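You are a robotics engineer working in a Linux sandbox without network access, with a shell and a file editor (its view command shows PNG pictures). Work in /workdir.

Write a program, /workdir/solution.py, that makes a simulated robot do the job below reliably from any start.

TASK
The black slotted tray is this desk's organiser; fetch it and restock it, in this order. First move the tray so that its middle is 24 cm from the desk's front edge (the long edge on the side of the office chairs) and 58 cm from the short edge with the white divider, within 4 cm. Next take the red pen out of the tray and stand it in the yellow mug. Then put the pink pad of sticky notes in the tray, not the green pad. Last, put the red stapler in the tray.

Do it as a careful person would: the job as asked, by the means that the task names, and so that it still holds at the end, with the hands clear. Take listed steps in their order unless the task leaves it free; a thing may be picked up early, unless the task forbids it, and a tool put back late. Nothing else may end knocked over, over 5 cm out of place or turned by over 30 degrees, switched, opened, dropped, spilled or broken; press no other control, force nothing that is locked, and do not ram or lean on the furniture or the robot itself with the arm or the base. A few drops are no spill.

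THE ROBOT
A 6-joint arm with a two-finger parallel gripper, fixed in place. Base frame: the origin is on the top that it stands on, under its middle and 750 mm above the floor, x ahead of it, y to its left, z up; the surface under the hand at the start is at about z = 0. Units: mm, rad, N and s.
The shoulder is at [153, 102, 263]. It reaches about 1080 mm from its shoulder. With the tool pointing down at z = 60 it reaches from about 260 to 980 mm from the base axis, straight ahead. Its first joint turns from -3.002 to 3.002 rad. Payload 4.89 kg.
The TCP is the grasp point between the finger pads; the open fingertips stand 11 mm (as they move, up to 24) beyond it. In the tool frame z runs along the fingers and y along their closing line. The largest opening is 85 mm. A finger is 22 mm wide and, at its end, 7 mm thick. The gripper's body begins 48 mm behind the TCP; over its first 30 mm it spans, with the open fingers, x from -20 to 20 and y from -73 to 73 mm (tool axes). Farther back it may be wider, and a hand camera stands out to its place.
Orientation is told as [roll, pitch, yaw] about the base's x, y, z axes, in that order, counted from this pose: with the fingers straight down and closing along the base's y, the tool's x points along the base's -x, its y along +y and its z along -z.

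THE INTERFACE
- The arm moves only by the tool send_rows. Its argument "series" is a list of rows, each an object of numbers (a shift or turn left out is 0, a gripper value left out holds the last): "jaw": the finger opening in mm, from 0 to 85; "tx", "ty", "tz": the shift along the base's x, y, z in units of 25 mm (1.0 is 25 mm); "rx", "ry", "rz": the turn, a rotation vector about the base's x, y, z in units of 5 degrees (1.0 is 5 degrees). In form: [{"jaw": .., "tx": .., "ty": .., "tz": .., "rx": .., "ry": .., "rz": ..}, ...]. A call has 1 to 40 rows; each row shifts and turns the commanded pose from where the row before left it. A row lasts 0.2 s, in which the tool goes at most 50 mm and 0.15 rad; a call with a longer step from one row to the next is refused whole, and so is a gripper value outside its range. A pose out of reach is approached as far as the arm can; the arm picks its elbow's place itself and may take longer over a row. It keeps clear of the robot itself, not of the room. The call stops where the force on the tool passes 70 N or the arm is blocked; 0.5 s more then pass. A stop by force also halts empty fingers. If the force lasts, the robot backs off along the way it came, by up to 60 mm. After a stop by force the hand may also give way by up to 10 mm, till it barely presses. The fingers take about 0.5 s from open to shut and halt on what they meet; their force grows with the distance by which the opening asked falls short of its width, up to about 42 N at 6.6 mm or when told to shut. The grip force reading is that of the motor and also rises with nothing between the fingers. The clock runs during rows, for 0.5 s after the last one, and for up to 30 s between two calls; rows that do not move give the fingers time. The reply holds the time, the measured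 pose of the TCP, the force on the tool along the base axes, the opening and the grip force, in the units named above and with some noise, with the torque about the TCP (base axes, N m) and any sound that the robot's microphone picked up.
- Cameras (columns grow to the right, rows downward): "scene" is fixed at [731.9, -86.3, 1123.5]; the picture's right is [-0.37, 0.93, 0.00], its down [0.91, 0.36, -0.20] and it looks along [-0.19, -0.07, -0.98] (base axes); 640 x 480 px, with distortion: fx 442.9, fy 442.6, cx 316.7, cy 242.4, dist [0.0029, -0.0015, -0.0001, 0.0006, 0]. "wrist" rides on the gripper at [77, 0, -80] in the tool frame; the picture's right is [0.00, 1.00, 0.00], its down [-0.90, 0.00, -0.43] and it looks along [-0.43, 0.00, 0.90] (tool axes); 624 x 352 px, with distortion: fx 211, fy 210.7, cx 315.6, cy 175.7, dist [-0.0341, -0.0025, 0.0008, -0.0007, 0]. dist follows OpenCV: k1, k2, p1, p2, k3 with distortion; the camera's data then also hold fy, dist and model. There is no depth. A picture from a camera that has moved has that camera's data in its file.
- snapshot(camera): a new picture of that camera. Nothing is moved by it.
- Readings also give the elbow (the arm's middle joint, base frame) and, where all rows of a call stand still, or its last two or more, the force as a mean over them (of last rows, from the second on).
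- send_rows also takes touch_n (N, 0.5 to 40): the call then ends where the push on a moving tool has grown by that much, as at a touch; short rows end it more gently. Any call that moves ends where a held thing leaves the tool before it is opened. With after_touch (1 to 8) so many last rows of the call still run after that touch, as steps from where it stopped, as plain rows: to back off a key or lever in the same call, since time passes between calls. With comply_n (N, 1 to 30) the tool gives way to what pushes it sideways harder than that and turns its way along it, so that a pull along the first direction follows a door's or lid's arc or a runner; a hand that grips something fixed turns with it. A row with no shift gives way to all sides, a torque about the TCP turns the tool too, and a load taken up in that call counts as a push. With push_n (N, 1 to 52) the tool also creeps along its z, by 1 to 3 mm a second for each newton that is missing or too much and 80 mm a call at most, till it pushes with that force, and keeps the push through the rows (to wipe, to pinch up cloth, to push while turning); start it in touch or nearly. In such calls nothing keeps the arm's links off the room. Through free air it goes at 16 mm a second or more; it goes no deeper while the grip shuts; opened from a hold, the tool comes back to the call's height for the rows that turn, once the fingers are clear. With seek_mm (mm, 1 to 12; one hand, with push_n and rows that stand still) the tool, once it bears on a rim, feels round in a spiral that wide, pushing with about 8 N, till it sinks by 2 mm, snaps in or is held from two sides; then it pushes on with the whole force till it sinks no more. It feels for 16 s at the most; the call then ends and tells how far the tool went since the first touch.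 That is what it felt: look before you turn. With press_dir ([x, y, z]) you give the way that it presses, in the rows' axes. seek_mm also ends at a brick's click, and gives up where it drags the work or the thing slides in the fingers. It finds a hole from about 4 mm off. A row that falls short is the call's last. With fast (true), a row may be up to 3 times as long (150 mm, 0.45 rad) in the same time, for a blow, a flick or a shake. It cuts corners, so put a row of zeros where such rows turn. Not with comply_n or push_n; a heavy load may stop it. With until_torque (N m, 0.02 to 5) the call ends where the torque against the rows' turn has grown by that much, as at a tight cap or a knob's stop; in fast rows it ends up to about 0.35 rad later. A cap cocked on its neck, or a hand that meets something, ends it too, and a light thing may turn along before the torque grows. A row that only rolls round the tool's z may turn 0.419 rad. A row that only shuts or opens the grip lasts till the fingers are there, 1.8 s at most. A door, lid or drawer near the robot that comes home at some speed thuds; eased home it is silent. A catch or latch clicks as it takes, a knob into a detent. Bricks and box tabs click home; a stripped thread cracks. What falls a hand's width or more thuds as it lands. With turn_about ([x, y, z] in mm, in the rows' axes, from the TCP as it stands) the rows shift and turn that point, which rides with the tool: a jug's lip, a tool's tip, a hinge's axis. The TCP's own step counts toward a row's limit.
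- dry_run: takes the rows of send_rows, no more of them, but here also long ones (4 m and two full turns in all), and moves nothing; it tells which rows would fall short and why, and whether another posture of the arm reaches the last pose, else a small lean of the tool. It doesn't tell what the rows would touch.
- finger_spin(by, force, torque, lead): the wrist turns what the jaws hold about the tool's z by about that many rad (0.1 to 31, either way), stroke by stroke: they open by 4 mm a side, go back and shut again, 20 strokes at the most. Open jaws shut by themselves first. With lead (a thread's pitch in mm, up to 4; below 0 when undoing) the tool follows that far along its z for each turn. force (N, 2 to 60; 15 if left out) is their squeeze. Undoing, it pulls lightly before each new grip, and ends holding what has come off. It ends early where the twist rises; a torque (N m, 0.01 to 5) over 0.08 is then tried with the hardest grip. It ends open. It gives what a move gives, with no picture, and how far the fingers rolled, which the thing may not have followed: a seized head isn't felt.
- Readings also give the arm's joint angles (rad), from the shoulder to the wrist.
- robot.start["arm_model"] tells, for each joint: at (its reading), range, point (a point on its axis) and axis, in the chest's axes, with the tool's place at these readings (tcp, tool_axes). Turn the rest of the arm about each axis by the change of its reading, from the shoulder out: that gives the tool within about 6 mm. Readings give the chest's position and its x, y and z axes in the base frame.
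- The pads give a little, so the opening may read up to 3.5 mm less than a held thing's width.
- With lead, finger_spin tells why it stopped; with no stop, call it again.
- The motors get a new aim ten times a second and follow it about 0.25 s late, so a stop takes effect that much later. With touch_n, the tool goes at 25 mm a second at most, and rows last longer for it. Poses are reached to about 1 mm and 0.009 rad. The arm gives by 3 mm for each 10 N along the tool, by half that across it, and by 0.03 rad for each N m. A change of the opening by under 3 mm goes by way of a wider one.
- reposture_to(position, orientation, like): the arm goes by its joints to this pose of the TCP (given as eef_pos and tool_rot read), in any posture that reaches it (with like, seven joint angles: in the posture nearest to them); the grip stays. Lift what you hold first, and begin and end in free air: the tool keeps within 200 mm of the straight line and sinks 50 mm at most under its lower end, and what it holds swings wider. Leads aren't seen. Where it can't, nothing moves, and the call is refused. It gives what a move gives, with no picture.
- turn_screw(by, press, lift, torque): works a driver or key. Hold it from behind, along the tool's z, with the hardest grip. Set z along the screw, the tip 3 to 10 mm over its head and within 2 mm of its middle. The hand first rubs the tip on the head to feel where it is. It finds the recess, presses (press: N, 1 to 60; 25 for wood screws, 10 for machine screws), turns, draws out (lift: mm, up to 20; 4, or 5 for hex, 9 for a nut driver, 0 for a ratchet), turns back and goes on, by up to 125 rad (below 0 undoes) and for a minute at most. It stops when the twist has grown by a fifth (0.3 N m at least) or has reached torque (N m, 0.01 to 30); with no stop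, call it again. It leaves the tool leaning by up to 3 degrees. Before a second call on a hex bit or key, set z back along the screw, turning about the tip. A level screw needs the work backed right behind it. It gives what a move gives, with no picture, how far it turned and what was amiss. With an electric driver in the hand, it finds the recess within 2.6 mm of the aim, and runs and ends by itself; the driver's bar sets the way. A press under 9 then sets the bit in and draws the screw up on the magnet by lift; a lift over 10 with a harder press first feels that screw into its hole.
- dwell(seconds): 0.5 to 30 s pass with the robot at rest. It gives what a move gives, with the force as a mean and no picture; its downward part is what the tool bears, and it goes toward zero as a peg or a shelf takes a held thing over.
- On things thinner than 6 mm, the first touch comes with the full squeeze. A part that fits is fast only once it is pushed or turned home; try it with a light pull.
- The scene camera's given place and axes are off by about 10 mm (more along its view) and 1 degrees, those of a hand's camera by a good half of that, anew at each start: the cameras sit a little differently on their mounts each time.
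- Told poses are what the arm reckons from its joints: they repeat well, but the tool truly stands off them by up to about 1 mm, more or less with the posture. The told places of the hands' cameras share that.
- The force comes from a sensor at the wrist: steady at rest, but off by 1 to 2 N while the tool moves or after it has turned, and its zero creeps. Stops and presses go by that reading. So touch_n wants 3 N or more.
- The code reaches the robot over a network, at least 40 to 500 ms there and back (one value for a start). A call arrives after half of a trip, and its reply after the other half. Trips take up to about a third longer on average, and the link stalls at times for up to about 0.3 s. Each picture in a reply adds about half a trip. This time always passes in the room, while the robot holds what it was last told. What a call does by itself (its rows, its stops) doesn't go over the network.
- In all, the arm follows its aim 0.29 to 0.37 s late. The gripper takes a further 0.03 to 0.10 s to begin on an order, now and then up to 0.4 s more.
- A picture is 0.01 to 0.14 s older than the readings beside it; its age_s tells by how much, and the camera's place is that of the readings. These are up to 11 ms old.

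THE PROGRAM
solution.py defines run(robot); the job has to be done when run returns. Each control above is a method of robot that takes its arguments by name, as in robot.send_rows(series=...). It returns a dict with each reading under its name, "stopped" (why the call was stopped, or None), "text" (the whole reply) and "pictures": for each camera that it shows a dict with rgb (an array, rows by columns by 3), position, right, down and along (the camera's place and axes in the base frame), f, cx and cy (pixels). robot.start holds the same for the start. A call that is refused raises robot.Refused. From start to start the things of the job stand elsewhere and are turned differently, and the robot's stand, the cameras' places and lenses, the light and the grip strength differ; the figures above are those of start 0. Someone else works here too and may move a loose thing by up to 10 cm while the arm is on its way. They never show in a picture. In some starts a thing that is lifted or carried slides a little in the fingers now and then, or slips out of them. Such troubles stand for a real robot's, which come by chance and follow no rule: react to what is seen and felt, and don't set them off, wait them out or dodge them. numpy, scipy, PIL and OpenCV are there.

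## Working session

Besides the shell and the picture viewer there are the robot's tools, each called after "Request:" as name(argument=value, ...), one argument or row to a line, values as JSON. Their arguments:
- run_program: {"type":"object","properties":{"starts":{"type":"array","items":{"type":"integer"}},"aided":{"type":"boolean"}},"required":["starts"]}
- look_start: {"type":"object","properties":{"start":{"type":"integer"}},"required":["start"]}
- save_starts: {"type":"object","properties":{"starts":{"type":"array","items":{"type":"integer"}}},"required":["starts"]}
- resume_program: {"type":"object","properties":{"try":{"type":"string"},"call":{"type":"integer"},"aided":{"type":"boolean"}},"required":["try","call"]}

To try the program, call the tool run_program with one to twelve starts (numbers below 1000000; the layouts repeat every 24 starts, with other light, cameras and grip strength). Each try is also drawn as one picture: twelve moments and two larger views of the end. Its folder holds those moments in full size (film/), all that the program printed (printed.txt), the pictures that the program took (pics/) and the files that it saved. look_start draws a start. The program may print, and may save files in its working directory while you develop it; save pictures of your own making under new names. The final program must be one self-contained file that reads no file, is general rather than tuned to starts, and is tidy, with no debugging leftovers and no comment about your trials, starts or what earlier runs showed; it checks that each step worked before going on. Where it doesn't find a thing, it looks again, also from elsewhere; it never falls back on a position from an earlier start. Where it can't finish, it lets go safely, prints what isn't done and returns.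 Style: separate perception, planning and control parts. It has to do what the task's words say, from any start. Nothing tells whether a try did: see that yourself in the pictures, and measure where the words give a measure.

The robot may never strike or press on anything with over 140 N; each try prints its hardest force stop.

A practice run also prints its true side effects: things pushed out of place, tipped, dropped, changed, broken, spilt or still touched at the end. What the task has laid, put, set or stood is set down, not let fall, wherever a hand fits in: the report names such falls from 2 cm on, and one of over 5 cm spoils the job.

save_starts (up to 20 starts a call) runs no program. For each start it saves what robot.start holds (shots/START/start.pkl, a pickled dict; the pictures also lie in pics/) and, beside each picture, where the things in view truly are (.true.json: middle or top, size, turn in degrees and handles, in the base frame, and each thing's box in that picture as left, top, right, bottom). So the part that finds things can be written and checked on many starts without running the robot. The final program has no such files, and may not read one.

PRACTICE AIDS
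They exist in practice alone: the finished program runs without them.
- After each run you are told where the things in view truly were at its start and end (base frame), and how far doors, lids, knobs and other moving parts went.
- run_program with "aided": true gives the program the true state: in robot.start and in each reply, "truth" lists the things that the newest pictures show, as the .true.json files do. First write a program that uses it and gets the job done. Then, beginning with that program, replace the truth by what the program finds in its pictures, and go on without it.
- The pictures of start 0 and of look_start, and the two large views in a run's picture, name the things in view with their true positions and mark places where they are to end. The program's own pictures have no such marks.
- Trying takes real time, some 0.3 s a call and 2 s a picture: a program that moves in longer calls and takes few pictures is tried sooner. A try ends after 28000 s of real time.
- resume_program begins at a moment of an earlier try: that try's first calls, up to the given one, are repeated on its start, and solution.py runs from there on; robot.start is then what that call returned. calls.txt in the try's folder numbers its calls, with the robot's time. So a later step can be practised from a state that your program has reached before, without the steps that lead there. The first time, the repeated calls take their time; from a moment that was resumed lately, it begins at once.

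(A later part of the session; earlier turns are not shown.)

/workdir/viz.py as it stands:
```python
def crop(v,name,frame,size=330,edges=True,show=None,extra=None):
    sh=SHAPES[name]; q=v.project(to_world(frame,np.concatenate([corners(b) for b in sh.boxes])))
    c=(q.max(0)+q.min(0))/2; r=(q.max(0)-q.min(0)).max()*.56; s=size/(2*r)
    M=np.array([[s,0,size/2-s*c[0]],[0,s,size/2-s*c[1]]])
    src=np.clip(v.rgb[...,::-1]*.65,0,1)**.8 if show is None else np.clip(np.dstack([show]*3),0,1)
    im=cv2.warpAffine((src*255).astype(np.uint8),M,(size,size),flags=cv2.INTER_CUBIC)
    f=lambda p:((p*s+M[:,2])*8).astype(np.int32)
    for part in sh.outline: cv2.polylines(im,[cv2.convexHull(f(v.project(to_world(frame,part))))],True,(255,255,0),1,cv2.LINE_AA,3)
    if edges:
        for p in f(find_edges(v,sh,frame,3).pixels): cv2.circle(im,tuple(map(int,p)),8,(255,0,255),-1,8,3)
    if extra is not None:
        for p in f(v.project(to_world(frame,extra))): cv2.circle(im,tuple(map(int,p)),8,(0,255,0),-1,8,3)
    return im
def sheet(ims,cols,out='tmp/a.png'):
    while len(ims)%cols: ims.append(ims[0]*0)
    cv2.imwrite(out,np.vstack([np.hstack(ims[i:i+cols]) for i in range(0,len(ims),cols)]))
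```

```bash
cd /workdir && cat src/c_planning.py
```

```text
# ======================================================================================
# Planning
# ======================================================================================

# `hover` is where the hand looks at the thing from, `held` is the thing's pose in the tool
# frame, and `sag` is how much lower than that it may hang.
Grip = namedtuple("Grip", "tool hover held opening width sag")

# A grip, the waypoints along which the thing is carried, and the tool pose that they lead to.
Plan = namedtuple("Plan", "grip way goal")

# The hand's poses on the way into the mug: it arrives with the pen level, tilts to look at
# the mug, rises, turns the pen upright above the mug and sinks till the pen rests.
PenDrop = namedtuple("PenDrop", "level ready high above rest")

# How to grip each thing: the opening before and the width in the grip, the height of the
# fingertips over what it rests on, and whether that height is felt for.
GripStyle = namedtuple("GripStyle", "opening width tip_height feel")
GRIP_STYLES = {"tray": GripStyle(34.0, TRAY_WALL, 27.0, False),
               "pen": GripStyle(30.0, 2 * PEN_RADIUS, 0.5, True),
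               "pink pad": GripStyle(85.0, PAD_SIDE, 0.7, True),
               "stapler": GripStyle(62.0, STAPLER_WIDTH, 2.5, False)}

TRAVEL_HEIGHT = 165.0
CARRY_HEIGHTS = (17, 33, 85, 120, TRAVEL_HEIGHT)
SLIDE_ALLOWANCE = 10.0
STAPLER_GAPE = 22.0
PEN_LEAN = 14.0


class Kinematics:
    """Closed-form inverse kinematics for the elbow-up posture in which the arm starts."""

    def __init__(self, start):
        model = start["arm_model"]
        point, axis = np.array(model["point"]), np.array(model["axis"])
        self.pivot = point[0] + start["chest position"]
        self.upper = np.linalg.norm(np.cross(point[3] - point[1], axis[1]))
        self.fore = np.linalg.norm(np.cross(point[4] - point[3], axis[1]))
        self.offset = (point[6] - point[0]) @ axis[1]
        self.wrist = abs((point[6] - point[5]) @ axis[5])
        self.hand = abs((model["tcp"] - point[5]) @ axis[6])
        self.limits = np.degrees(np.delete(model["range"], 2, axis=0)) + (4, -4)
        self.limits[2] += (7, -4)

    def bearing(self, place):
        return np.degrees(np.arctan2(place[1] - self.pivot[1], place[0] - self.pivot[0]))

    def solve(self, tool):
        """The joint angles and the centres of the joints' housings, or None if out of reach."""
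        centre = tool[:3, 3] - self.hand * tool[:3, 2] - self.pivot
        radius = np.hypot(*centre[:2])
        if radius < self.offset + 60:
            return None
        turn = np.arctan2(centre[1], centre[0]) - np.arcsin(self.offset / radius)
        out = np.array([np.cos(turn), np.sin(turn), 0.0])
        side = np.array([-out[1], out[0], 0.0])
        bend = np.cross(side, tool[:3, 2])
        if np.linalg.norm(bend) < 0.35:
            return None
        bend /= np.linalg.norm(bend)
        knuckle = centre + self.wrist * bend
        r, z = knuckle @ out, knuckle[2]
        cosine = (r * r + z * z - self.upper ** 2 - self.fore ** 2) / (2 * self.upper * self.fore)
        if abs(cosine) > 1:
            return None
        elbow = np.arccos(cosine)
        lift = np.arctan2(r, z) - np.arctan2(self.fore * np.sin(elbow), self.upper + self.fore * cosine)
        joints = np.degrees([turn, lift, elbow, lift + elbow - np.arctan2(bend[2], -bend @ out),
                             np.arccos(side @ tool[:3, 2]),
                             np.arctan2(-bend @ tool[:3, 1], bend @ tool[:3, 0])])
        if (joints < self.limits[:, 0]).any() or (joints > self.limits[:, 1]).any():
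            return None
        housings = [150 * side, knuckle, knuckle - self.offset * side, centre]
        return joints, self.pivot + np.array(housings)

    def heading_and_tilt(self, tool):
        """A tool's turn as a yaw within the last joint's range and a tilt (rotation vector)."""
        axis = np.cross(-UP, tool[:3, 2])
        size = np.linalg.norm(axis)
        tilt = axis / max(size, 1e-9) * np.arctan2(size, -tool[2, 2])
        yaw = yaw_of(Rotation.from_rotvec(-tilt).as_matrix() @ (tool @ TOOL_DOWN)[:3, :3])
        centre = tool[:3, 3] - self.hand * tool[:3, 2]
        radius = max(np.hypot(*(centre - self.pivot)[:2]), self.offset)
        turn = self.bearing(centre) - np.degrees(np.arcsin(self.offset / radius))
        return turn + wrapped(yaw - turn), tilt

    def glide(self, start, end, step, turn_step=7.5):
        """Poses along a straight move that starts and ends gently, without its start."""
        (yaw0, tilt0), (yaw1, tilt1) = map(self.heading_and_tilt, (start, end))
        shift = end[:3, 3] - start[:3, 3]
        turn = abs(yaw1 - yaw0) + np.degrees(np.linalg.norm(tilt1 - tilt0))
        count = int(np.ceil(1.5 * max(np.linalg.norm(shift) / step, turn / turn_step, 0.1)))
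        t = np.arange(1, count + 1)[:, None] / count
        share = t * t * (3 - 2 * t)
        poses = np.tile(np.eye(4), (count, 1, 1))
        poses[:, :3, 3] = start[:3, 3] + share * shift
        poses[:, :3, :3] = (Rotation.from_rotvec(tilt0 + share * (tilt1 - tilt0)) * Rotation.from_euler(
            "z", yaw0 + share * (yaw1 - yaw0), degrees=True)).as_matrix()
        return list(poses @ TOOL_DOWN)


BODY_POINTS = surface_points(HAND_BODY, 12)


@lru_cache(maxsize=None)
def hand_points(gap):
    return np.r_[surface_points(finger_boxes(gap), 6), BODY_POINTS]


@lru_cache(maxsize=None)
def thing_points(name):
    if name != "tray":
        return surface_points(SHAPES[name].boxes, 7)
    floor = [(-TRAY_HALF_LENGTH, TRAY_HALF_LENGTH), (-TRAY_HALF_WIDTH, TRAY_HALF_WIDTH), (0, 0)]
    return surface_points(SHAPES[name].boxes + [floor], 14)


def swept_up(points, heights):
    return np.concatenate([points + height * UP for height in heights])


def clearance(points, obstacles, enough=40.0):
    """The least distance from the points to the obstacles, up to `enough`."""
    least = enough
    for frame, box in obstacles:
        low, high = np.transpose(box)
        near = to_local(frame, points[points[:, 2] < frame[2, 3] + high[2] + least])
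        beyond = np.maximum(low - near, near - high)
        beyond = beyond[(beyond[:, 0] < least) & (beyond[:, 1] < least)]
        if len(beyond):
            least = min(least, np.linalg.norm(np.maximum(beyond, 0), axis=1).min())
        if least == 0:
            break
    return least


def widened(obstacle, by):
    frame, (xs, ys, zs) = obstacle
    return frame, [np.add(xs, (-by, by)), np.add(ys, (-by, by)), zs]


def ranked(options, assess):
    """Yields (cost, result) for the feasible ones of (cost, ...) options, the cheapest first.

    `assess` takes an option and gives its further cost and its result, or None.
    """
    waiting = []
    for order, (cost, *option) in enumerate(sorted(options, key=lambda option: option[0])):
        while waiting and waiting[0][0] <= cost:
            yield heapq.heappop(waiting)[::2]
        further, result = assess(*option) or (np.inf, None)
        if np.isfinite(further):
            heapq.heappush(waiting, (cost + further, order, result))
    yield from (entry[::2] for entry in sorted(waiting))


def cheapest(ranking):
    return next((result for _, result in ranking), None)


def length_of(way):
    return sum(map(apart, way, way[1:]))


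def grip_options(name, by_its_head=False):
    """(cost, place, yaw, pitch, roll) of possible grips, in the thing's frame.

    A place with some height leaves the stapler's base free and takes it by its cap.
    """
    product = itertools.product
    if name == "tray":
        return [(abs(x) / 12, (x, side * (TRAY_HALF_WIDTH - 3.5), 0), yaw, 0,
                 -side * TRAY_DRAFT * np.cos(np.radians(yaw)))
                for x, side, yaw in product(both_ways(20, 40), (-1, 1), (0, 180))]
    if name == "pen":
        places = ([(0, -44, 0), (1.5, -36, 0), (2, -52, 0)] if by_its_head else
                  [(abs(x) / 20, x, yaw) for x in both_ways(20, 35, 48, 58) for yaw in (0, 180)])
        return [(cost + abs(pitch) / 8 + (roll / 6) ** 2, (x, 0, 0), yaw, pitch, roll)
                for (cost, x, yaw), pitch, roll in product(places, (0, -10, -20, -30, 8),
                                                           both_ways(5, 10, 15))]
    if name == "pink pad":
        return [(abs(x) / 12 + abs(pitch) / 6, to_world(pose(yaw=yaw), (x, 0, 0)), yaw, pitch, 0)
                for x, yaw, pitch in product(both_ways(12, 24), range(0, 360, 90),
                                             range(-32, 33, 8))]
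    return [((x / 18) ** 2 + z + abs(pitch) / 10 + abs(roll) / 2, (x, 0, z), yaw, pitch, roll)
            for x, z, yaw, pitch, roll in product(range(-40, 41, 10), (0, 16), (0, 180),
                                                  range(-36, 37, 6), both_ways(3, 6, 10, 15))]


class Planner:
    """Chooses poses and ways that the arm reaches and that keep clear of what is known."""

    def __init__(self, kinematics, world):
        self.kinematics, self.world = kinematics, world

    def strain(self, *tools):
        """How awkward these poses are for the arm; infinite if it can't take one safely."""
        worst = 0.0
        for tool in tools:
            solved = self.kinematics.solve(tool)
            if solved is None or clearance(solved[1], self.world.room(), 80) < 70:
                return np.inf
            joints = solved[0]
            worst = max(worst, (joints[5] / 130) ** 2 + max(0, 25 - joints[2], 2 * (joints[2] - 146)) / 12)
        return worst

    def way_is_clear(self, waypoints, points, obstacles, margin):
        """Whether the tool's points keep a margin all the way; a few of them are tried first."""
        for cloud in (points[::17], points):
            poses = []
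            for start, end in zip(waypoints, waypoints[1:]):
                leg = self.kinematics.glide(start, end, 24, 12)
                swept = np.concatenate([to_world(tool, cloud) for tool in leg])
                if clearance(swept, obstacles, margin) < margin:
                    return False
                poses += leg
        return np.isfinite(self.strain(*poses))

    def raised(self, tool, points, height):
        """The pose lifted to a height, and drawn in if it would be out of reach there."""
        high = at_height(tool, points, max(height, lowest(tool, points)))
        inward = -pose(yaw=self.kinematics.bearing(tool[:3, 3]))[:3, 0]
        drawn_in = (shifted(high, inward * by) for by in (0, 15, 30, 50, 80))
        return next((p for p in drawn_in if np.isfinite(self.strain(p))), high)

    def travels(self, start, goal, points):
        """Yields ways that lead over the things to a goal in free air, the shortest first."""
        def far_out(place):
            bearing = self.kinematics.bearing(place)
            return tool_pose(to_world(pose(yaw=bearing), (560, 0, 330)), bearing)

        obstacles = self.world.obstacles()
        if (apart(start, goal) < 150 and min(lowest(start, points), lowest(goal, points)) > 70
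                and self.way_is_clear([start, goal], points, obstacles, 12)):
            yield [goal]
        first, last = (self.raised(tool, points, TRAVEL_HEIGHT) for tool in (start, goal))
        for vias in ([], [far_out((start[:3, 3] + goal[:3, 3]) / 2)]):
            if self.way_is_clear([first, *vias, last], points, obstacles, 12):
                yield [first, *vias, last, goal]
        yield [first, far_out(start[:3, 3]), far_out(goal[:3, 3]), last, goal]

    def viewpoints(self, name, frame, turn=0):
        """The best few poses from which the hand camera sees a thing clear of the fingers."""
        distance, slant = {"tray": (420, 0), "mug": (300, 32)}.get(name, (270, 8))
        bearing = self.kinematics.bearing(frame[:3, 3])
        if name == "tray":
            headings = [(cost, yaw_of(frame) + turn + by) for cost, by in ((0, 90), (0, -90), (4, 0), (4, 180))]
        else:
            headings = [(abs(by) / 40, bearing + turn + by) for by in both_ways(40, 80, 120)]

        def assess(heading, slant):
            eye = to_world(pose(*frame[:2, 3], 20, heading, -slant), distance * UP)
            tool = tool_pose(eye, heading, CAMERA_TILT - slant - 11, point=CAMERA_IN_TOOL)
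            free = clearance(to_world(tool, hand_points(85)), self.world.obstacles()) > 25
            return (self.strain(tool), tool) if free and lowest(tool, hand_points(85)) > 75 else None

        options = [(cost + more / 10, heading, slant + more)
                   for cost, heading in headings for more in (0, 12, 24, 36)]
        return [tool for _, tool in itertools.islice(ranked(options, assess), 4)]

    # ---- Grips

    def grips(self, name, by_its_head=False):
        """The best few (cost, grip) options for a thing."""
        style, frame, obstacles = GRIP_STYLES[name], self.world[name], self.world.obstacles(name)
        tip = (0, 0, fingertip(style.width) - 4)
        itself = [(frame, box) for box in SHAPES[name].boxes]

        def assess(place, yaw, pitch, roll):
            def tool_with(roll):
                local = tool_pose(place, yaw, pitch, roll, tip)
                return frame @ at_height(local, hand_points(style.width), style.tip_height + place[2])

            def with_opening(opening):
                hand = to_world(tool, np.r_[hand_points(opening), hand_points(style.width)])
                room = clearance(swept_up(hand, (-3, 20, 45)), obstacles, 12)
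                sag = SLIDE_ALLOWANCE + (STAPLER_GAPE if place[2] else 0)
                grip = Grip(tool, hover, held, opening, style.width, sag)
                return (strain + (12 - room) ** 2 / 20, grip) if room > 1.5 else None

            tool = tool_with(roll)
            hover = tool @ (pose(60, 0, -200) if name == "tray" else pose(z=-105))
            held = np.linalg.inv(tool if name == "tray" else tool_with(0)) @ frame
            strain = self.strain(tool, hover, shifted(tool, 80 * UP), shifted(tool, -6 * UP))
            if np.isinf(strain) or clearance(to_world(tool, BODY_POINTS), itself) < 3:
                return None
            if name == "tray":
                strain += np.hypot(*tool[:2, 3]) / 50
            openings = [(0, style.opening), (1.5, min(style.opening, style.width + 10))]
            return next(ranked(openings, with_opening), None)

        return list(itertools.islice(ranked(grip_options(name, by_its_head), assess), 20))

    # ---- Spots to set things down on, as (cost, pose) options

    def tray_mark(self):
        return self.world.desk.frame @ pose(FROM_DIVIDER_EDGE, FROM_FRONT_EDGE)

    def roomy(self, name, spots, least, enough, ignoring=()):
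        """The best of the spots that leave a thing some room, at a cost where that is scant."""
        obstacles = self.world.obstacles(*self.world.moving_with(name), *ignoring)

        def assess(spot):
            room = clearance(to_world(spot, thing_points(name)), obstacles, enough)
            return (3 * (enough - room) / (enough - least), spot) if room > least else None

        return list(itertools.islice(ranked(spots, assess), 200))

    def tray_spots(self, ignoring=()):
        """The tray goes as near to the mark as it fits, turned a little if need be."""
        mark = pose(*self.tray_mark()[:2, 3], yaw=yaw_of(self.world["tray"]))
        shifts = [(0, 0)] + [(r * np.cos(t), r * np.sin(t)) for r in (5, 10, 15, 20)
                             for t in np.radians(range(0, 360, 45))]
        spots = [((x * x + y * y) / 130 + (turn / 12) ** 2, slid(mark, (x, y, turn)))
                 for x, y in shifts for turn in range(-44, 45, 4)]
        return self.roomy("tray", spots, 7, 12, ignoring)

    def spots_in_tray(self, name):
        """The pad goes towards the closed end, the stapler across the open one."""
        best_x, square = (-70, 90) if name == "pink pad" else (80, 180)
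        spots = [(abs(x - best_x) / 30 + abs(y) / 30 + ((yaw - 90) % square > 0) + (yaw % 90 > 0),
                  self.world["tray"] @ pose(x, y, TRAY_FLOOR, yaw)) for x in range(-100, 111, 15)
                 for y in both_ways(25, 50, 70) for yaw in range(0, 360, 30)]
        return self.roomy(name, spots, 7, 22)

    def spots_aside(self, name):
        """Open places within easy reach near a thing, away from the tray's mark."""
        world, spots = self.world, []
        for x, y, turn in itertools.product(range(-300, 301, 50), range(-300, 301, 50), (0, 90)):
            spot = slid(world[name], (x, y, turn))
            inside = in_tray(world["tray"], spot[:3, 3])
            spot[2, 3] = TRAY_FLOOR if inside else 0.0
            beside = on_desk(world.desk, spot[:3, 3], 90) and apart(spot, self.tray_mark()) > 290
            if (x or y) and (name == "pen" if inside else beside):
                far = max(0.0, np.hypot(*spot[:2, 3]) - 800)
                spots.append((np.hypot(x, y) / 60 + turn / 90 + far / 20, spot))
        return self.roomy(name, spots, 30, 60)

    # ---- Ways

    def detours(self, start, goal):
        """Level ways for the tray from one tool pose to another."""
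        middle = shifted(goal, (start[:3, 3] - goal[:3, 3]) / 2)
        return [[start, goal]] + [[start, shifted(middle, (x, y, 0)), goal]
                                  for x in range(-180, 181, 60) for y in range(-180, 181, 60)]

    def ways_by_open_end(self, start, goal, held):
        """Level ways for a held thing: straight, or round the tray's walls into or out of it."""
        tray = self.world["tray"]
        starts_in, ends_in = (in_tray(tray, (tool @ held)[:3, 3]) for tool in (start, goal))
        if starts_in == ends_in:
            return self.detours(start, goal)
        if starts_in:
            return [way[::-1] for way in self.ways_by_open_end(goal, start, held)]
        x, y, _ = to_local(tray, (start @ held)[:3, 3])

        def at(tool, x, y):
            return shifted(tool, to_world(tray, (x, y, 0)) - (tool @ held)[:3, 3])

        vias = [[]]
        for gate, middle in itertools.product(TRAY_HALF_LENGTH + np.array([70, 110, 160]),
                                              (0, np.copysign(40, y))):
            vias.append([at(goal, gate, middle)])
            for lane in np.copysign(TRAY_HALF_WIDTH + np.array([70, 120, 180]), y):
                vias.append([at(start, gate, lane), at(goal, gate, middle)])
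                if abs(lane) > abs(y):
                    vias.append([at(start, x, lane)] + vias[-1])
        return [[start, *via, goal] for via in vias]

    def is_free_below(self, name, frame):
        """Whether a thing held at this pose could be set straight down."""
        footprint = to_world(at_height(frame, thing_points(name), 0), thing_points(name))
        return clearance(footprint, self.world.obstacles(*self.world.moving_with(name)), 6) >= 6

    def with_halts(self, name, grip, way):
        """The way with a halt every few centimetres wherever the load passes over something."""
        halts = way[:1]
        for start, end in zip(way, way[1:]):
            poses = self.kinematics.glide(start, end, 40, 20)
            over = [not self.is_free_below(name, tool @ grip.held) for tool in poses]
            halts += [tool for tool, here, then in zip(poses, over, over[1:] + [True]) if here or then]
        return halts

    def carry(self, name, grip, goal):
        """A low, short and clear way for a gripped thing to above a tool pose, or None."""
        start, obstacles = grip.tool, self.world.obstacles(*self.world.moving_with(name))
        routes = (self.detours(start, goal) if name == "tray" else
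                  self.ways_by_open_end(start, goal, grip.held))
        load = to_world(grip.held, thing_points(name))
        sagged = to_world(grip.held, swept_up(thing_points(name), (0, -grip.sag)))
        points = np.r_[hand_points(grip.width), sagged]
        if clearance(to_world(start, load), [(np.eye(4), ROBOT_STAND)]) == 0:
            return None

        @lru_cache(maxsize=None)
        def bounds(height, slack):
            """The obstacles, widened as far as the way's ends allow, and the margin to them."""
            ends = np.concatenate([to_world(at_height(p, load, height), points) for p in (start, goal)])
            gaps = np.array([clearance(ends, [obstacle], 50) for obstacle in obstacles])
            margin = min(gaps.min() - 1, 8)
            return list(map(widened, obstacles, np.clip((gaps - margin - 2) * 0.7, 0, slack))), margin

        def assess(height, slack, route):
            wide, margin = bounds(height, slack)
            way = [at_height(p, load, height) for p in route]
            if margin < 3 or not self.way_is_clear(way, points, wide, margin):
                return None
            way = self.with_halts(name, grip, way)
            return 3 * len(way), way

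        return cheapest(ranked([(height + cost + length_of(route) / 20, height, slack, route)
                                for height in CARRY_HEIGHTS for route in routes
                                for slack, cost in ((26, 0), (14, 6), (3, 24))
                                if height > grip.sag], assess))

    # ---- Whole plans

    def completed(self, name, choices):
        """Yields a plan for each of the first few (cost, (grip, goal)) choices that has a way."""
        for _, (grip, goal) in itertools.islice(choices, 8):
            way = self.carry(name, grip, goal)
            if way:
                yield Plan(grip, way, goal)

    def transfers(self, name, spots):
        """Plans that take a thing to one of the spots, the best first."""
        obstacles = self.world.obstacles(*self.world.moving_with(name))

        def best_spot(grip):
            def assess(spot):
                tool = spot @ np.linalg.inv(grip.held)
                hand = swept_up(to_world(tool, hand_points(grip.opening)), (0, 30))
                strain = self.strain(shifted(tool, -5 * UP), shifted(tool, 80 * UP))
                room = 0 if np.isinf(strain) else clearance(hand, obstacles, 22)
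                return (strain + (22 - room) / 4, (grip, tool)) if room > 6 else None

            return next(ranked(spots, assess), None)

        return self.completed(name, ranked(self.grips(name), best_spot))

    def pen_transfers(self):
        """Plans that take the pen to the start of its way into the mug, the best first."""
        def best_drop(grip):
            drops = self.pen_drops(grip.held, yaw_of(self.world.desk.frame), range(-165, 181, 15))
            return next(((cost, (grip, drop.level)) for cost, drop in drops), None)

        return self.completed("pen", ranked(self.grips("pen", by_its_head=True)[:6], best_drop))

    def pen_drops(self, held, heading, turns=(0,)):
        """Ranks the ways to stand a held pen on the mug's floor, leaning to the rim.

        The hand comes from the side that `heading` points to, or from one of `turns` off it.
        """
        mug, obstacles = self.world["mug"], self.world.obstacles("pen")
        head, foot = to_world(held, [(x * PEN_LENGTH / 2, 0, PEN_RADIUS) for x in (-1, 1)])
        upright = np.degrees(np.arctan2(head[0] - foot[0], foot[2] - head[2]))
        hand = hand_points(GRIP_STYLES["pen"].opening)
        loaded = np.r_[hand, to_world(held, thing_points("pen"))]

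        def assess(heading, lean):
            side = pose(*mug[:2, 3], yaw=heading)
            ahead = MUG_RADIUS - 15 - (MUG_HEIGHT - MUG_FLOOR) * np.tan(np.radians(lean))
            rest = side @ tool_pose((ahead, 0, MUG_FLOOR), pitch=upright - lean, point=foot)
            above = shifted(rest, (MUG_HEIGHT + 15) * UP)
            room = clearance(to_world(rest, hand), obstacles, 10)
            for height in (30, 80, 120) if room > 3 else ():
                level, ready = (at_height(side @ tool_pose((135, 0, 0), pitch=pitch), loaded, height)
                                for pitch in (0, 50))
                high = at_height(ready, loaded, max(height, MUG_HEIGHT + 5))
                way = [level, ready, high, above]
                cost = self.strain(*way, rest) + (10 - room) / 3 + height / 40
                if np.isfinite(cost) and self.way_is_clear(way, loaded, obstacles, 8):
                    return cost, PenDrop(*way, rest)
            return None

        return ranked([(abs(turn) / 40 + abs(more) / 3, heading + turn, PEN_LEAN + more)
                       for turn in turns for more in both_ways(4, 8)], assess)
```

```bash
cd /workdir && cat src/d_control.py src/e_job.py
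```

```text
# ======================================================================================
# Control
# ======================================================================================

MOST_ROWS = 40


class Setback(Exception):
    """An action didn't work out; it may after a fresh look."""


class Arm:
    """Moves the tool along poses, works the fingers and takes pictures."""

    def __init__(self, robot, kinematics):
        self.robot, self.kinematics = robot, kinematics
        self.reading = robot.start
        self.mount = np.eye(4)
        self.white = {}

    @property
    def tool(self):
        return tool_pose(self.reading["eef_pos"], *np.degrees(self.reading["tool_rot"])[::-1])

    @property
    def gap(self):
        return float(np.clip(self.reading["finger_gap"], 0, 85))

    def look(self, camera="wrist"):
        picture = self.robot.snapshot(camera=camera)["pictures"][camera]
        hand = (self.tool, self.gap, self.mount) if camera == "wrist" else ()
        view = View(picture, self.white.get(camera), *hand)
        self.white[camera] = view.white
        return view

    def rows(self, poses):
        rows = []
        for a, b in zip([self.tool] + poses, poses):
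            turn = Rotation.from_matrix(b[:3, :3] @ a[:3, :3].T).as_rotvec(degrees=True)
            values = np.r_[(b[:3, 3] - a[:3, 3]) / 25, turn / 5].tolist()
            rows.append(dict(zip(("tx", "ty", "tz", "rx", "ry", "rz"), values)))
        return rows

    def reaches(self, waypoints):
        """Asks the robot whether it could follow these waypoints; nothing moves."""
        for step in (80, 160, 400):
            poses = [tool for start, end in zip([self.tool] + waypoints, waypoints)
                     for tool in self.kinematics.glide(start, end, step, step / 3)]
            if len(poses) <= MOST_ROWS:
                break
        try:
            return not self.robot.dry_run(series=self.rows(poses[:MOST_ROWS])).get("would fall short")
        except self.robot.Refused:
            return False

    def send(self, rows, **options):
        """Runs rows and tells why they were stopped, if they were."""
        for first in range(0, len(rows), MOST_ROWS):
            try:
                self.reading = self.robot.send_rows(series=rows[first:first + MOST_ROWS], **options)
            except self.robot.Refused as refusal:
                raise Setback(f"a move was refused: {refusal}") from refusal
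            if self.reading["stopped"]:
                return self.reading["stopped"]
        return None

    def move(self, *waypoints, step=45.0, jaw=None):
        """Goes through free air from waypoint to waypoint, by at most `step` a row."""
        for goal in waypoints:
            if np.allclose(goal, self.tool, atol=(0.01, 0.01, 0.01, 0.8)) and jaw is None:
                continue
            rows = self.rows(self.kinematics.glide(self.tool, goal, step))
            if jaw is not None:
                rows[0]["jaw"], jaw = float(jaw), None
            stopped = self.send(rows)
            if stopped or np.linalg.norm(goal[:3, 3] - self.tool[:3, 3]) > 8:
                raise Setback(f"a move ended early ({stopped or 'it fell short'})")

    def rise(self, by):
        self.send([{"tz": float(by) / 25}])

    def lower(self, z, force=4.0):
        """Sinks slowly to a height of the TCP; tells whether a touch ended that."""
        depth = self.tool[2, 3] - z
        count = max(int(np.ceil(depth / 3)), 1)
        touched = self.send([{"tz": float(-depth / count / 25)}] * count, touch_n=force)
        if not touched and self.tool[2, 3] > z + 5:
            raise Setback("the arm can't go low enough here")
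        return bool(touched)

    def touch_down(self, z, beyond, force=4.0):
        """Sinks until a touch that is expected at z; tells how far above z that came.

        An early stop is tried once more, as the force reading wavers while the tool moves.
        """
        if self.lower(z - beyond, force) and self.tool[2, 3] > z + 2.5:
            self.lower(z - beyond, force)
        return self.tool[2, 3] - z

    def fingers(self, *openings):
        """Takes the fingers through these openings and lets them settle."""
        self.send([{"jaw": float(np.clip(jaw, 0, 85))} for jaw in openings] + [{}])


# ======================================================================================
# The job
# ======================================================================================

ATTEMPTS = 10
BYSTANDERS = ("pink pad", "green pad", "stapler", "black pen", "mug")

# Places of the hand camera (x, y, z, heading, pitch), counted from the desk's front edge
# abreast of the robot: two that show the divider and the back, two that show the rest.
OVERVIEWS = ((240, 500, 480, 80, 25), (340, 560, 420, 105, 18),
             (680, 330, 470, 0, 20), (780, 280, 440, -90, 15))

# Places of the TCP round a pad (heading, ahead, to the left, height) that bring the pad
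# into different parts of the picture.
CALIBRATION_VIEWS = ((-80, 0, 130, 130), (-80, 60, -130, 130), (0, 0, 0, 115),
                     (70, 70, 140, 170), (70, -10, -140, 170))


def required(value, otherwise):
    if value is None:
        raise Setback(otherwise)
    return value


class Job:
    """Does the steps in their order and checks each with a fresh look."""

    def __init__(self, robot):
        self.kinematics = Kinematics(robot.start)
        self.arm = Arm(robot, self.kinematics)
        self.world = World(None)
        self.planner = Planner(self.kinematics, self.world)
        self.front = None
        self.load = None
        self.fallen = set()
        self.steps = {
            "move the tray to its place": (self.tray_is_placed, self.move_tray),
            "stand the red pen in the mug": (self.pen_is_stood, self.stand_pen),
            "put the pink pad in the tray": (lambda: self.is_stocked("pink pad"),
                                             lambda: self.stock("pink pad")),
            "put the stapler in the tray": (lambda: self.is_stocked("stapler"),
                                            lambda: self.stock("stapler"))}
        self.done = set()

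    # ---- Course of the job

    def run(self):
        """Goes through the steps until one pass finds that all of them hold."""
        self.survey()
        for _ in range(4):
            if not any([self.see_to(step) for step in self.steps]):
                return

    def see_to(self, step):
        """Works at a step until it is seen to hold; tells whether there was anything to do."""
        holds, act = self.steps[step]
        self.done.discard(step)
        for attempt in range(ATTEMPTS + 1):
            try:
                if attempt in (4, 8):
                    self.look_around(attempt // 4)
                if holds():
                    self.done.add(step)
                    return attempt > 0
                if attempt < ATTEMPTS:
                    act()
            except Setback as setback:
                print(f"Trying to {step}: {setback}.")
                self.let_go()
        raise Setback(f"could not {step}")

    def let_go(self):
        """Sets down whatever the hand still holds, opens it and lifts it clear."""
        for action in (self.set_down_here, self.release_here, self.lift_clear, self.lift_clear):
            try:
                action()
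            except Setback as setback:
                print(f"Letting go: {setback}.")

    def set_down_here(self):
        if self.load and self.holding():
            self.arm.touch_down(self.arm.tool[2, 3] - lowest(self.arm.tool, self.hand()), 3)

    def release_here(self):
        if self.load:
            name, grip = self.load
            last = self.arm.tool @ grip.held
            self.world.expect(name, pose(*last[:2, 3], yaw=yaw_of(last)))
            self.fallen.add(name)
            self.load = None
            self.arm.fingers(grip.opening)

    def lift_clear(self):
        self.arm.move(self.planner.raised(self.arm.tool, self.hand(), TRAVEL_HEIGHT), step=25)

    # ---- Looking

    def hand(self):
        """Points of the hand and of what it holds, in the tool frame."""
        if self.load is None:
            return hand_points(round(self.arm.gap))
        name, grip = self.load
        return np.concatenate([hand_points(grip.width), to_world(grip.held, thing_points(name))])

    def way_to(self, tool):
        """A way through free air that the robot says it can follow, or None."""
        ways = self.planner.travels(self.arm.tool, tool, self.hand())
        return next(filter(self.arm.reaches, ways), None)

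    def go_to(self, tool, jaw=None):
        way = required(self.way_to(tool), "the arm finds no way there")
        self.arm.move(*way[:-1])
        self.arm.move(way[-1], jaw=jaw)

    def look_from(self, tool):
        self.go_to(tool, 85 if self.arm.gap < 80 else None)
        return self.arm.look()

    def overviews(self, turn):
        """Views of the whole desk from high up; each `turn` gives other ones."""
        for x, y, z, heading, pitch in OVERVIEWS:
            yield self.look_from(self.front @ tool_pose(
                (x + 40 * turn, y - 30 * turn, z), heading + 20 * turn, pitch, point=CAMERA_IN_TOOL))

    def survey(self):
        """Calibrates the hand camera, measures the desk and finds the things on it."""
        arm, world = self.arm, self.world
        self.front = self.rough_front_edge()
        world.desk = Desk(self.front @ pose(x=-200), 850.0, 0.0)
        views = []
        for turn in range(3):
            for view in self.overviews(turn):
                world.notice(view, SHAPES)
                views.append(view)
            if self.calibrate(views[-2:]):
                for view in views:
                    view.remount(arm.mount)
                desk = measure_desk(views)
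                if desk:
                    world.desk, world.seen = desk, {}
                    for view in views:
                        world.notice(view, SHAPES)
                    return
        raise Setback("could not measure the desk")

    def look_around(self, turn):
        """Replaces what is known of the things by what new overviews show."""
        fresh = World(self.world.desk)
        fresh.seen = {name: seen for name, seen in self.world.seen.items() if name == "tray"}
        for view in self.overviews(turn):
            fresh.notice(view, BYSTANDERS)
        self.world.seen.update(fresh.seen)

    def rough_front_edge(self):
        for bearing in (None, -50, -10):
            if bearing is not None:
                self.arm.move(tool_pose(to_world(pose(yaw=bearing), (550, 0, 400)), bearing))
            front = find_front_edge([self.arm.look("scene"), self.arm.look()])
            self.arm.white.pop("wrist")
            if front is not None:
                return front
        raise Setback("could not see the desk's front edge")

    def calibrate(self, high_views):
        """Looks at a pad from several sides to learn how the hand camera truly sits."""
        pads = [name for name in ("green pad", "pink pad") if name in self.world.seen]
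        for target in pads:
            place = self.world[target][:3, 3]
            views = list(high_views)
            for heading, ahead, left, height in CALIBRATION_VIEWS:
                tool = (pose(*place[:2], yaw=self.kinematics.bearing(place) + heading)
                        @ tool_pose((ahead, left, height)))
                if np.isfinite(self.planner.strain(tool)):
                    views.append(self.look_from(tool))
            for names in (pads, [target]):
                seen = {name: [(view, found.pose) for view in views
                               if (found := self.world.find(view, name, 0.95)) and found.match > 0.8]
                        for name in names}
                if len(seen[target]) >= 4:
                    mount, error = calibrate({name: pairs for name, pairs in seen.items() if pairs})
                    if error < 1.3:
                        self.arm.mount = mount
                        return True
            high_views = []
        return False

    def look_at(self, name, frame, turn=0):
        """Looks closely at where a thing should be; gives the view and the sighting."""
        tool = next(filter(self.way_to, self.planner.viewpoints(name, frame, turn)), None)
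        if tool is None:
            return None, None
        view = self.look_from(tool)
        self.world.notice(view, [other for other in BYSTANDERS if other != name])
        return view, self.world.find(view, name)

    def leads(self, name):
        """Places where a thing may be: where it last was, then where wider looks show it."""
        if name in self.world.seen:
            yield self.world[name]
        scene = (self.arm.look("scene") for _ in range(1))
        for view in itertools.chain(scene, self.overviews(0), self.overviews(2)):
            found = self.world.find(view, name)
            if found:
                yield found.pose

    def locate(self, name):
        """Finds a thing and measures its pose from close by; gives that view."""
        for frame in self.leads(name):
            for turn in (0, 60, -60):
                view, found = self.look_at(name, frame, turn)
                if found and apart(found.pose, frame) < 70 and found.visible > 0.75:
                    self.world.seen[name] = found
                    return view
                frame = found.pose if found else frame
        self.world.seen.pop(name, None)
        raise Setback(f"the {name} is nowhere to be seen")

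    # ---- Handling

    def holding(self):
        width = self.load[1].width
        return max(width - 5, 1.0) < self.arm.gap < width + 6

    def within_reach(self, plan):
        there = self.way_to(plan.grip.hover)
        return there and self.arm.reaches([*there, plan.grip.tool, *plan.way,
                                           shifted(plan.goal, -5 * UP)])

    def approach(self, name, plans):
        """Hovers over a thing, following it if it has moved, and gives the plan for it.

        `plans` yields the possible plans, the best first; without any, None is given.
        """
        world, view = self.world, None
        for _ in range(5):
            plan = next(filter(self.within_reach, plans()), None)
            if plan is None or view and apart(plan.grip.hover, view.tool) < 35:
                return plan
            view = self.look_from(plan.grip.hover)
            world.notice(view, [other for other in BYSTANDERS if other != name])
            found = confirm(view, name, world[name]) if name == "tray" else world.find(view, name)
            if found is None:
                break
            world.seen[name] = found
        raise Setback(f"the {name} is no longer where it was")

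    def take(self, name, grip):
        """Sinks round a thing, makes sure that it is still there, and grips it."""
        arm, style, frame = self.arm, GRIP_STYLES[name], self.world[name]
        open_hand = hand_points(grip.opening)
        self.go_to(at_height(grip.tool, open_hand, TRAY_HEIGHT + 20), grip.opening)
        if style.feel:
            rest = at_height(grip.tool, open_hand, frame[2, 3])[2, 3]
            blocked = arm.touch_down(rest, 5) > 5
            arm.rise(grip.tool[2, 3] - rest)
        else:
            blocked = arm.touch_down(grip.tool[2, 3], 0, 5) > 4
        if blocked:
            raise Setback(f"the fingers met something on their way round the {name}")
        if confirm(arm.look(), name, frame) is None:
            raise Setback(f"the {name} is not between the fingers")
        arm.fingers(grip.width + 3, grip.width - 14)
        self.load = name, grip
        if not self.holding():
            raise Setback(f"the fingers closed to {arm.gap:.0f} mm, which isn't the {name}")

    def move_load(self, *waypoints, step=25.0):
        for waypoint in waypoints:
            self.arm.move(waypoint, step=step)
            if not self.holding():
                raise Setback(f"the {self.load[0]} slipped out of the fingers")

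    def sunk(self, gripped, view):
        """How far the load has sunk in the fingers; the tray is judged by what lies in it."""
        name, grip = self.load
        if name == "pen":
            return pen_sinkage(gripped, view, grip.held)
        return min((sinkage(gripped, view, mark, self.world[mark])
                    for mark in self.world.moving_with(name) if mark != "tray"), default=0.0)

    def carry(self, way):
        """Carries the load along a way, and looks at each halt whether it has slid.

        A load that has is lifted clear of what it is over, and given up at the next free place.
        """
        (name, grip), lift = self.load, 0.0
        gripped = self.arm.look()
        for halt in way:
            self.move_load(shifted(halt, lift * UP))
            sunk = self.sunk(gripped, self.arm.look())
            if sunk > 0.8 * SLIDE_ALLOWANCE or lift:
                if self.planner.is_free_below(name, halt @ grip.held):
                    raise Setback(f"the {name} has slid in the fingers")
                lift = max(lift, min(sunk, 35) + STAPLER_GAPE)
                self.move_load(shifted(halt, lift * UP))

    def transfer(self, name, plan):
        """Takes a thing, carries it low and sets it down."""
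        arm, (grip, way, goal) = self.arm, plan
        self.take(name, grip)
        self.carry(way)
        self.move_load(shifted(goal, min(way[-1][2, 3] - goal[2, 3], 35) * UP))
        arm.touch_down(goal[2, 3], 4, 6 if name in ("tray", "stapler") else 4)
        if not self.holding():
            raise Setback(f"the {name} slipped out of the fingers")
        arm.fingers(grip.width + 4, grip.opening)
        self.load = None
        self.fallen.discard(name)
        self.world.expect(name, goal @ grip.held)
        arm.move(at_height(arm.tool, self.hand(), TRAY_HEIGHT + 25), step=20)

    def set_aside(self, name):
        """Moves a thing to an open place, where it is out of the way and easy to grip."""
        planner = self.planner
        plan = self.approach(name, lambda: planner.transfers(name, planner.spots_aside(name)))
        self.transfer(name, required(plan, f"the hand can't get at the {name}"))

    # ---- The tray

    def tray_is_placed(self):
        self.locate("tray")
        miss = apart(self.world["tray"], self.planner.tray_mark())
        return miss < PLACE_TOLERANCE - 12 and "tray" not in self.fallen

    def move_tray(self):
        world, planner = self.world, self.planner
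        for name in ("mug", "stapler", "pink pad"):
            if name == "mug" or name not in world.seen:
                self.locate(name)
        plan = self.approach("tray", lambda: planner.transfers("tray", planner.tray_spots()))
        for name in ("pink pad", "stapler") if plan is None else ():
            if planner.tray_spots(ignoring=[name]):
                self.locate(name)
                return self.set_aside(name)
        riders = {name: np.linalg.inv(world["tray"]) @ world[name]
                  for name in world.moving_with("tray")}
        try:
            self.transfer("tray", required(plan, "there is no way for the tray"))
        finally:
            tray = self.arm.tool @ plan.grip.held if self.load else world["tray"]
            for name, place in riders.items():
                world.expect(name, pose(*tray[:2, 3], yaw=yaw_of(tray)) @ place)

    # ---- The pen

    def pen_is_stood(self):
        view = self.locate("mug")
        self.world.pen_in_mug = pen_shows_in_mug(view, self.world["mug"])
        if self.world.pen_in_mug:
            self.world.seen.pop("pen", None)
        return self.world.pen_in_mug

    def stand_pen(self):
        arm, world = self.arm, self.world
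        if "pen" not in world.seen:
            world.expect("pen", shifted(world["tray"], TRAY_FLOOR * UP))
        self.locate("pen")
        plan = self.approach("pen", self.planner.pen_transfers)
        if plan is None:
            return self.set_aside("pen")
        grip = plan.grip
        self.take("pen", grip)
        self.carry(plan.way)
        del world.seen["pen"]
        drop = self.aim_pen(grip, yaw_of(plan.goal @ TOOL_DOWN))
        early = arm.touch_down(drop.rest[2, 3], 6, 3)
        if not self.holding() or early > 15:
            self.move_load(drop.above, drop.high, drop.ready, drop.level)
            raise Setback("the pen did not reach the mug's floor")
        arm.fingers(grip.width + 5, grip.opening)
        self.load = None
        world.pen_in_mug = True
        arm.move(shifted(arm.tool @ pose(z=-45), 25 * UP), step=12)

    def aim_pen(self, grip, heading):
        """Brings the held pen over the mug, by how both are seen; gives the final plan."""
        def planned(held):
            return required(cheapest(self.planner.pen_drops(held, heading)), "the mug is out of reach")

        def updated():
            view = self.arm.look()
            held = required(pen_in_hand(view, grip.held), "the pen has shifted in the fingers")
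            self.load = "pen", grip._replace(held=held)
            self.world.notice(view, ["mug"])
            return planned(held)

        self.move_load(planned(grip.held).ready)
        drop = updated()
        self.move_load(drop.high, drop.above)
        drop = updated()
        self.move_load(drop.above)
        return drop

    # ---- The pad and the stapler

    def lies_in_tray(self, name):
        return in_tray(self.world["tray"], to_world(self.world[name], thing_points(name)), 2).all()

    def is_stocked(self, name):
        self.locate(name)
        return self.lies_in_tray(name) and name not in self.fallen

    def stock(self, name):
        planner = self.planner
        plan = self.approach(name, lambda: planner.transfers(name, planner.spots_in_tray(name)))
        if plan:
            self.transfer(name, plan)
        elif self.lies_in_tray(name):
            print(f"The {name} slipped into the tray, where the hand can't set it down anew.")
            self.fallen.discard(name)
        else:
            self.set_aside(name)


def run(robot):
    job = Job(robot)
    try:
        job.run()
    except Setback as setback:
        print(f"Stopping: {setback}.")
    if job.world.desk:
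        job.let_go()
    left = [step for step in job.steps if step not in job.done]
    print("Not done: " + "; ".join(left) + "." if left else "The job is done.")
```

```bash
cd /workdir && cat src/z_dev.py; sed -n 328,352p src/b_perception.py; cat lg ev; cat rec.py
```

```text
# ---- dev hooks
import pickle, sys, time, traceback
_log = open("log.txt", "w"); _rec = []
def L(*a): print(*a, file=_log, flush=True)
def P(T): return None if T is None else f"({T[0,3]:.1f},{T[1,3]:.1f},{T[2,3]:.1f} y{yaw_of(T):.1f})"
def TP(T): return None if T is None else f"({T[0,3]:.0f},{T[1,3]:.0f},{T[2,3]:.1f} {Rotation.from_matrix((T@TOOL_DOWN)[:3,:3]).as_euler('xyz',degrees=True).round().tolist()})"
def _wrap(cls, name, show):
    f = getattr(cls, name)
    def g(self, *a, **k):
        t = time.process_time(); r = f(self, *a, **k); L(name, show(self, a, k, r), f"[{time.process_time()-t:.1f}s]" if time.process_time()-t>1 else ""); return r
    setattr(cls, name, g)
_last = {}
def TR(r):
    out = []
    for t in r.get("truth") or []:
        if "centre" not in t or "yaw" not in t: continue
        n = t["name"] + ("G" if t["name"] == "sticky notes" and t["yaw"] == -45 else "B" if t["name"] == "pen" and t["yaw"] == -10 else "")
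        x = [int(c) for c in t["centre"]] + [int(t["yaw"]), int(t.get("tilt", 0))]
        if n not in _last or np.abs(np.subtract(x, _last[n])).max() > 1: _last[n] = x; out.append(f"{n}{x}".replace(" ", ""))
        j = _job[0]
        if j.load and n == {"tray": "letter tray", "pink pad": "sticky notes"}.get(j.load[0], j.load[0]):
            if out and out[-1].startswith(n.replace(" ", "")): out.pop()
            h = to_local(j.arm.tool, t["centre"])
            if _last.get("load") is not j.load[1].tool: _last["load"] = j.load[1].tool; _last["h"] = h
            if np.abs(h - _last["h"]).max() > 3.5: out.append(f"SLID {n} {(h - _last['h']).round().tolist()} {x}"); _last["h"] = h
    return " T:" + " ".join(out) if out else ""
_wrap(Arm, "send", lambda s,a,k,r: f"n={len(a[0])} {k or ''} t={s.reading['time']} {TP(s.tool)} gap={s.gap} g={s.reading['grip_force']:.0f} F={s.reading['ft_force']} {s.reading['ft_torque'] if s.reading['grip_force']>5 else ''} {(r or '')[11:45]} {[(x,y) for x,y in s.reading.items() if x not in _known and not x.startswith(('stopped','mean'))] or ''}{TR(s.reading)}")
_wrap(Job, "approach", lambda s,a,k,r: f"{a[0]} {P(s.world[a[0]])} -> {r and (TP(r.grip.tool), r.grip.opening, len(r.way), TP(r.way[-1]), P(r.goal @ r.grip.held))} mark {P(s.planner.tray_mark())}")
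_reaches = Arm.reaches
def reaches(s, w):
    r = _reaches(s, w)
    if not r: L("reaches False", [TP(x) for x in w])
    return r
Arm.reaches = reaches
_wrap(Planner, "pen_drops", lambda s,a,k,r: f"held {TP(a[0])} mug {P(s.world['mug'])}")
_wrap(Job, "locate", lambda s,a,k,r: f"{a[0]} {P(s.world[a[0]])} {np.round(s.world.seen[a[0]][1:],2)}")
_wrap(Job, "survey", lambda s,a,k,r: f"desk {P(s.world.desk.frame)} {s.world.desk[1:]} mount {P(s.arm.mount)} {[(n,P(x.pose)) for n,x in s.world.seen.items()]}")
_confirm = confirm
def confirm(view, name, frame):
    s = judge(view, SHAPES[name], fit(view, SHAPES[name], frame, (10, 4))); L("confirm", name, f"m={s.match:.2f} d={apart(s.pose, frame):.1f}"); return _confirm(view, name, frame)
def _sunk(s, a, k, r):
    name, grip = _job[0].load; view = a[1]; held = grip.held
    t = [t for t in _rec[-1]["truth"] or [] if t["name"] == {"tray": "letter tray", "pink pad": "sticky notes"}.get(name, name) and "foot_top_z" in t and np.linalg.norm(t["centre"][:2] - (view.tool @ held)[:2, 3]) < 40]
    return f'{name} {r:.0f} true {t and round(lowest(view.tool @ held, thing_points(name)) - t[0]["foot_top_z"][0])}'
_wrap(Job, "sunk", _sunk)
_cal = calibrate
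def calibrate(s):
    r = _cal(s); L("calibrate", {k: len(v) for k, v in s.items()}, r[1]); return r
class _Proxy:
    def __init__(s, r): s.r = r; s.job = None
    def __getattr__(s, n): return getattr(s.r, n)
    def snapshot(s, camera):
        r = s.r.snapshot(camera=camera); j = _job[0]; f = sys._getframe(2); st = []
        while f: st.append(f.f_code.co_name + (":" + f.f_locals["name"] if isinstance(f.f_locals.get("name"), str) else "")); f = f.f_back
        p = dict(r["pictures"][camera]); p["rgb"] = cv2.imencode(".png", p["rgb"])[1]
        _rec.append(dict(cam=camera, pic=p, tool=j.arm.tool, gap=j.arm.gap, mount=j.arm.mount, white=j.arm.white.get(camera), truth=r.get("truth"), by=st[:5],
                         desk=j.world.desk and tuple(j.world.desk), seen={n: x.pose for n, x in j.world.seen.items()}, held=j.load and j.load[1].held))
        L("snap", len(_rec) - 1, camera[0], "<".join(st[:3]).replace("look_from<", ""), TR(r))
        return r
_job = []; _init = Job.__init__
def _i(s, r): _job.append(s); _init(s, r)
Job.__init__ = _i
_run = run
def print(*a, **k):
    import builtins
    if "file" in k: return builtins.print(*a, **k)
    builtins.print("PRINT", *a, file=_log); t = " ".join(map(str, a))
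    builtins.print(t.replace("Trying to ", "").replace("a move ended early ", "").replace("; the commanded pose is now the measured one", "").replace(" the ", " "))
def run(robot):
    global _known
    _known = set(robot.start) | {"joints allow a turn about the tool's z of"}
    try: _run(_Proxy(robot))
    finally: pickle.dump(_rec, open("rec.pkl", "wb")); _log.close()
            first, last = np.percentile(to_local(frame, core)[:, 0], (1, 99))
            if 45 < last - first < 115:
                guesses.append(frame @ pose(x=(first + last) / 2 - np.mean(PEN_BARREL)))
    return guesses


def black_pen_guesses(view, desk, shape):
    return list(blob_guesses(view, desk, shape.colour, 5, (95, 165), (3, 25)))


def mug_guesses(view, desk, shape):
    """Slides the cup's outer wall over each large yellow patch until it covers the most."""
    yellow, guesses = view.mask(shape.colour), []
    evidence = np.pad((2.0 * yellow - 1) * view.valid, 40).astype(np.float32)
    for pixels in blobs(yellow, 40)[:2]:
        place = view.on_level(pixels.mean(0), 30.0)
        for _ in range(4 * int(on_desk(desk, place))):
            wall = coloured_part(view, shape, pose(*place[:2]))
            x, y, w, h = cv2.boundingRect(wall.astype(np.uint8))
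            if wall.any():
                score = cv2.matchTemplate(evidence[y:y + h + 80, x:x + w + 80],
                                          wall[y:y + h, x:x + w].astype(np.float32), cv2.TM_CCORR)
                middle = view.project((place[0], place[1], MUG_HEIGHT * 0.7))
                place = view.on_level(middle + cv2.minMaxLoc(score)[3] - 40, MUG_HEIGHT * 0.7)
        if on_desk(desk, place):
#!/bin/bash
# lg run from-pattern n
sed -e "s/'//g" -e 's/\.0\b//g' -e 's/, /,/g' -e 's/  */ /g' -e 's/-0\b\([],]\)/0\1/g' runs/$1/log.txt | awk -v p="$2" -v n="$3" '!f && $0~p {f=1} f && c++<n' | cut -c1-${4:-230}
#!/usr/bin/env python3
# ev RUNPREFIX : events in the aided logs
import sys,glob,re
for d in sorted(glob.glob(f'/workdir/runs/{sys.argv[1]}*'),key=lambda s:(s.split('_')[0],int(s.split('start')[1]))):
    o=[]; pos={}; load=None
    for l in open(d+'/log.txt'):
        m=re.match(r'sunk (\D+) (-?\w+) true (\S+)',l)
        if m:
            e=float(m[2]); t=float(m[3]) if m[3]!='[]' else 0
            x=f"sunk:{m[1][:4]}{e:.0f}/{t:.0f}"
            if (abs(e)>5 or abs(t)>5) and (not o or o[-1]!=x): o.append(x)
        if l.startswith('reaches False'): o.append('DRY')
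        m=re.search(r't=([\d.]+) .* g=(\d+)',l)
        if m: t=m[1]; was=load; load=int(m[2])>8
        if ' T:' in l:
            for n,x,y,z,a in re.findall(r'(\w+)\[(-?\d+),(-?\d+),(-?\d+),(-?\d+)',l.split(' T:')[1]):
                p=(int(x),int(y))
                if n in pos and not(load or was) or n in pos and n in('mug','stickynotesG','penB'):
                    dd=((p[0]-pos[n][0])**2+(p[1]-pos[n][1])**2)**.5
                    if dd>4 and (n in('mug','stickynotesG','penB') or pos[n][2]): o.append(f"MOVE:{n}{dd:.0f}@{t}")
                pos[n]=(*p,True)
        if load:
            for n in pos:
                if carried.get(n)==cur or cur=='tray' and n=='pen': pos[n]=(*pos[n][:2],False)
        m=re.match(r'approach (\D+) \(',l)
        if m: cur=m[1]; carried=dict(lettertray='tray',pen='pen',stickynotes='pink pad',stapler='stapler')
    print(d.split('/')[-1],*o)
import pickle,sys,glob
src=''.join(open(f).read() for f in sorted(glob.glob('/workdir/src/[a-e]_*.py')))
exec(src); exec(open('/workdir/viz.py').read())
def loadrec(run):
    return pickle.load(open(f'/workdir/runs/{run}/rec.pkl','rb'))
def mkview(r):
    p=dict(r['pic']); p['rgb']=cv2.imdecode(p['rgb'],1)
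    return View(p,r['white'],*((r['tool'],r['gap'],r['mount']) if r['cam']=='wrist' else ()))
def full(v,items=(),mask=None,edges=True):
    im=(np.clip(v.rgb[...,::-1]*.65,0,1)**.8*255).astype(np.uint8).copy()
    im[~v.valid]=(im[~v.valid]*.7+np.array([50,0,0])).astype(np.uint8)
    if mask is not None: im[mask]=(im[mask]*.5+np.array([0,120,0])).astype(np.uint8)
    for name,frame in items:
        sh=SHAPES[name]
        d=v.draw(sh.outline,frame).astype(np.uint8)
        cv2.drawContours(im,cv2.findContours(d,cv2.RETR_LIST,cv2.CHAIN_APPROX_NONE)[0],-1,(255,255,0),1)
        if edges:
            for p in find_edges(v,sh,frame,6).pixels: cv2.circle(im,tuple(map(int,p*8)),8,(255,0,255),-1,8,3)
    return im
def P(T): return None if T is None else f"({T[0,3]:.0f},{T[1,3]:.0f} y{yaw_of(T):.0f})"
def truths(r):
    T=r['truth'] or []; T=T['things'] if isinstance(T,dict) else T; o={}
    for t in T:
        n=t['name']
        if n=='spare desk': o['desk']=pose(*t['top'],yaw=t['yaw'])
        if 'centre' not in t or 'yaw' not in t: continue
        Q=pose(*t['centre'][:2],t['foot_top_z'][0],yaw=t['yaw'])
        if n=='sticky notes': n='green pad' if t['yaw']==-45 else 'pink pad'
        if n=='letter tray': n='tray'; Q=Q@pose(yaw=-90)
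        if n=='pen' and t['yaw']==-10: n='black pen'
        if n=='mug': Q=Q@pose(x=-18)
        if n=='stapler': Q=Q@pose(yaw=180)
        o[n]=Q
    return o
def box(im,v,frame,b,col=(0,255,255),s=1,o=(0,0)):
    c=corners(b); q=(v.project(to_world(frame,c))-o)*s+(s-1)/2; z=to_local(v.camera,to_world(frame,c))[:,2]
    for i in range(8):
        for j in range(i):
            if (c[i]!=c[j]).sum()==1 and min(z[i],z[j])>20: cv2.line(im,tuple(q[i].astype(int)),tuple(q[j].astype(int)),col,1,cv2.LINE_AA)
def zoom(v,at,r=80,s=3,gamma=.6):
    c=v.project(at).astype(int); o=c-r
    im=(np.clip(v.rgb[...,::-1]*.7,0,1)**gamma*255).astype(np.uint8)
    im=cv2.warpAffine(im,np.array([[s,0,-s*o[0]+(s-1)/2],[0,s,-s*o[1]+(s-1)/2]],float),(2*r*s,2*r*s),flags=cv2.INTER_CUBIC)
    return im,o
```

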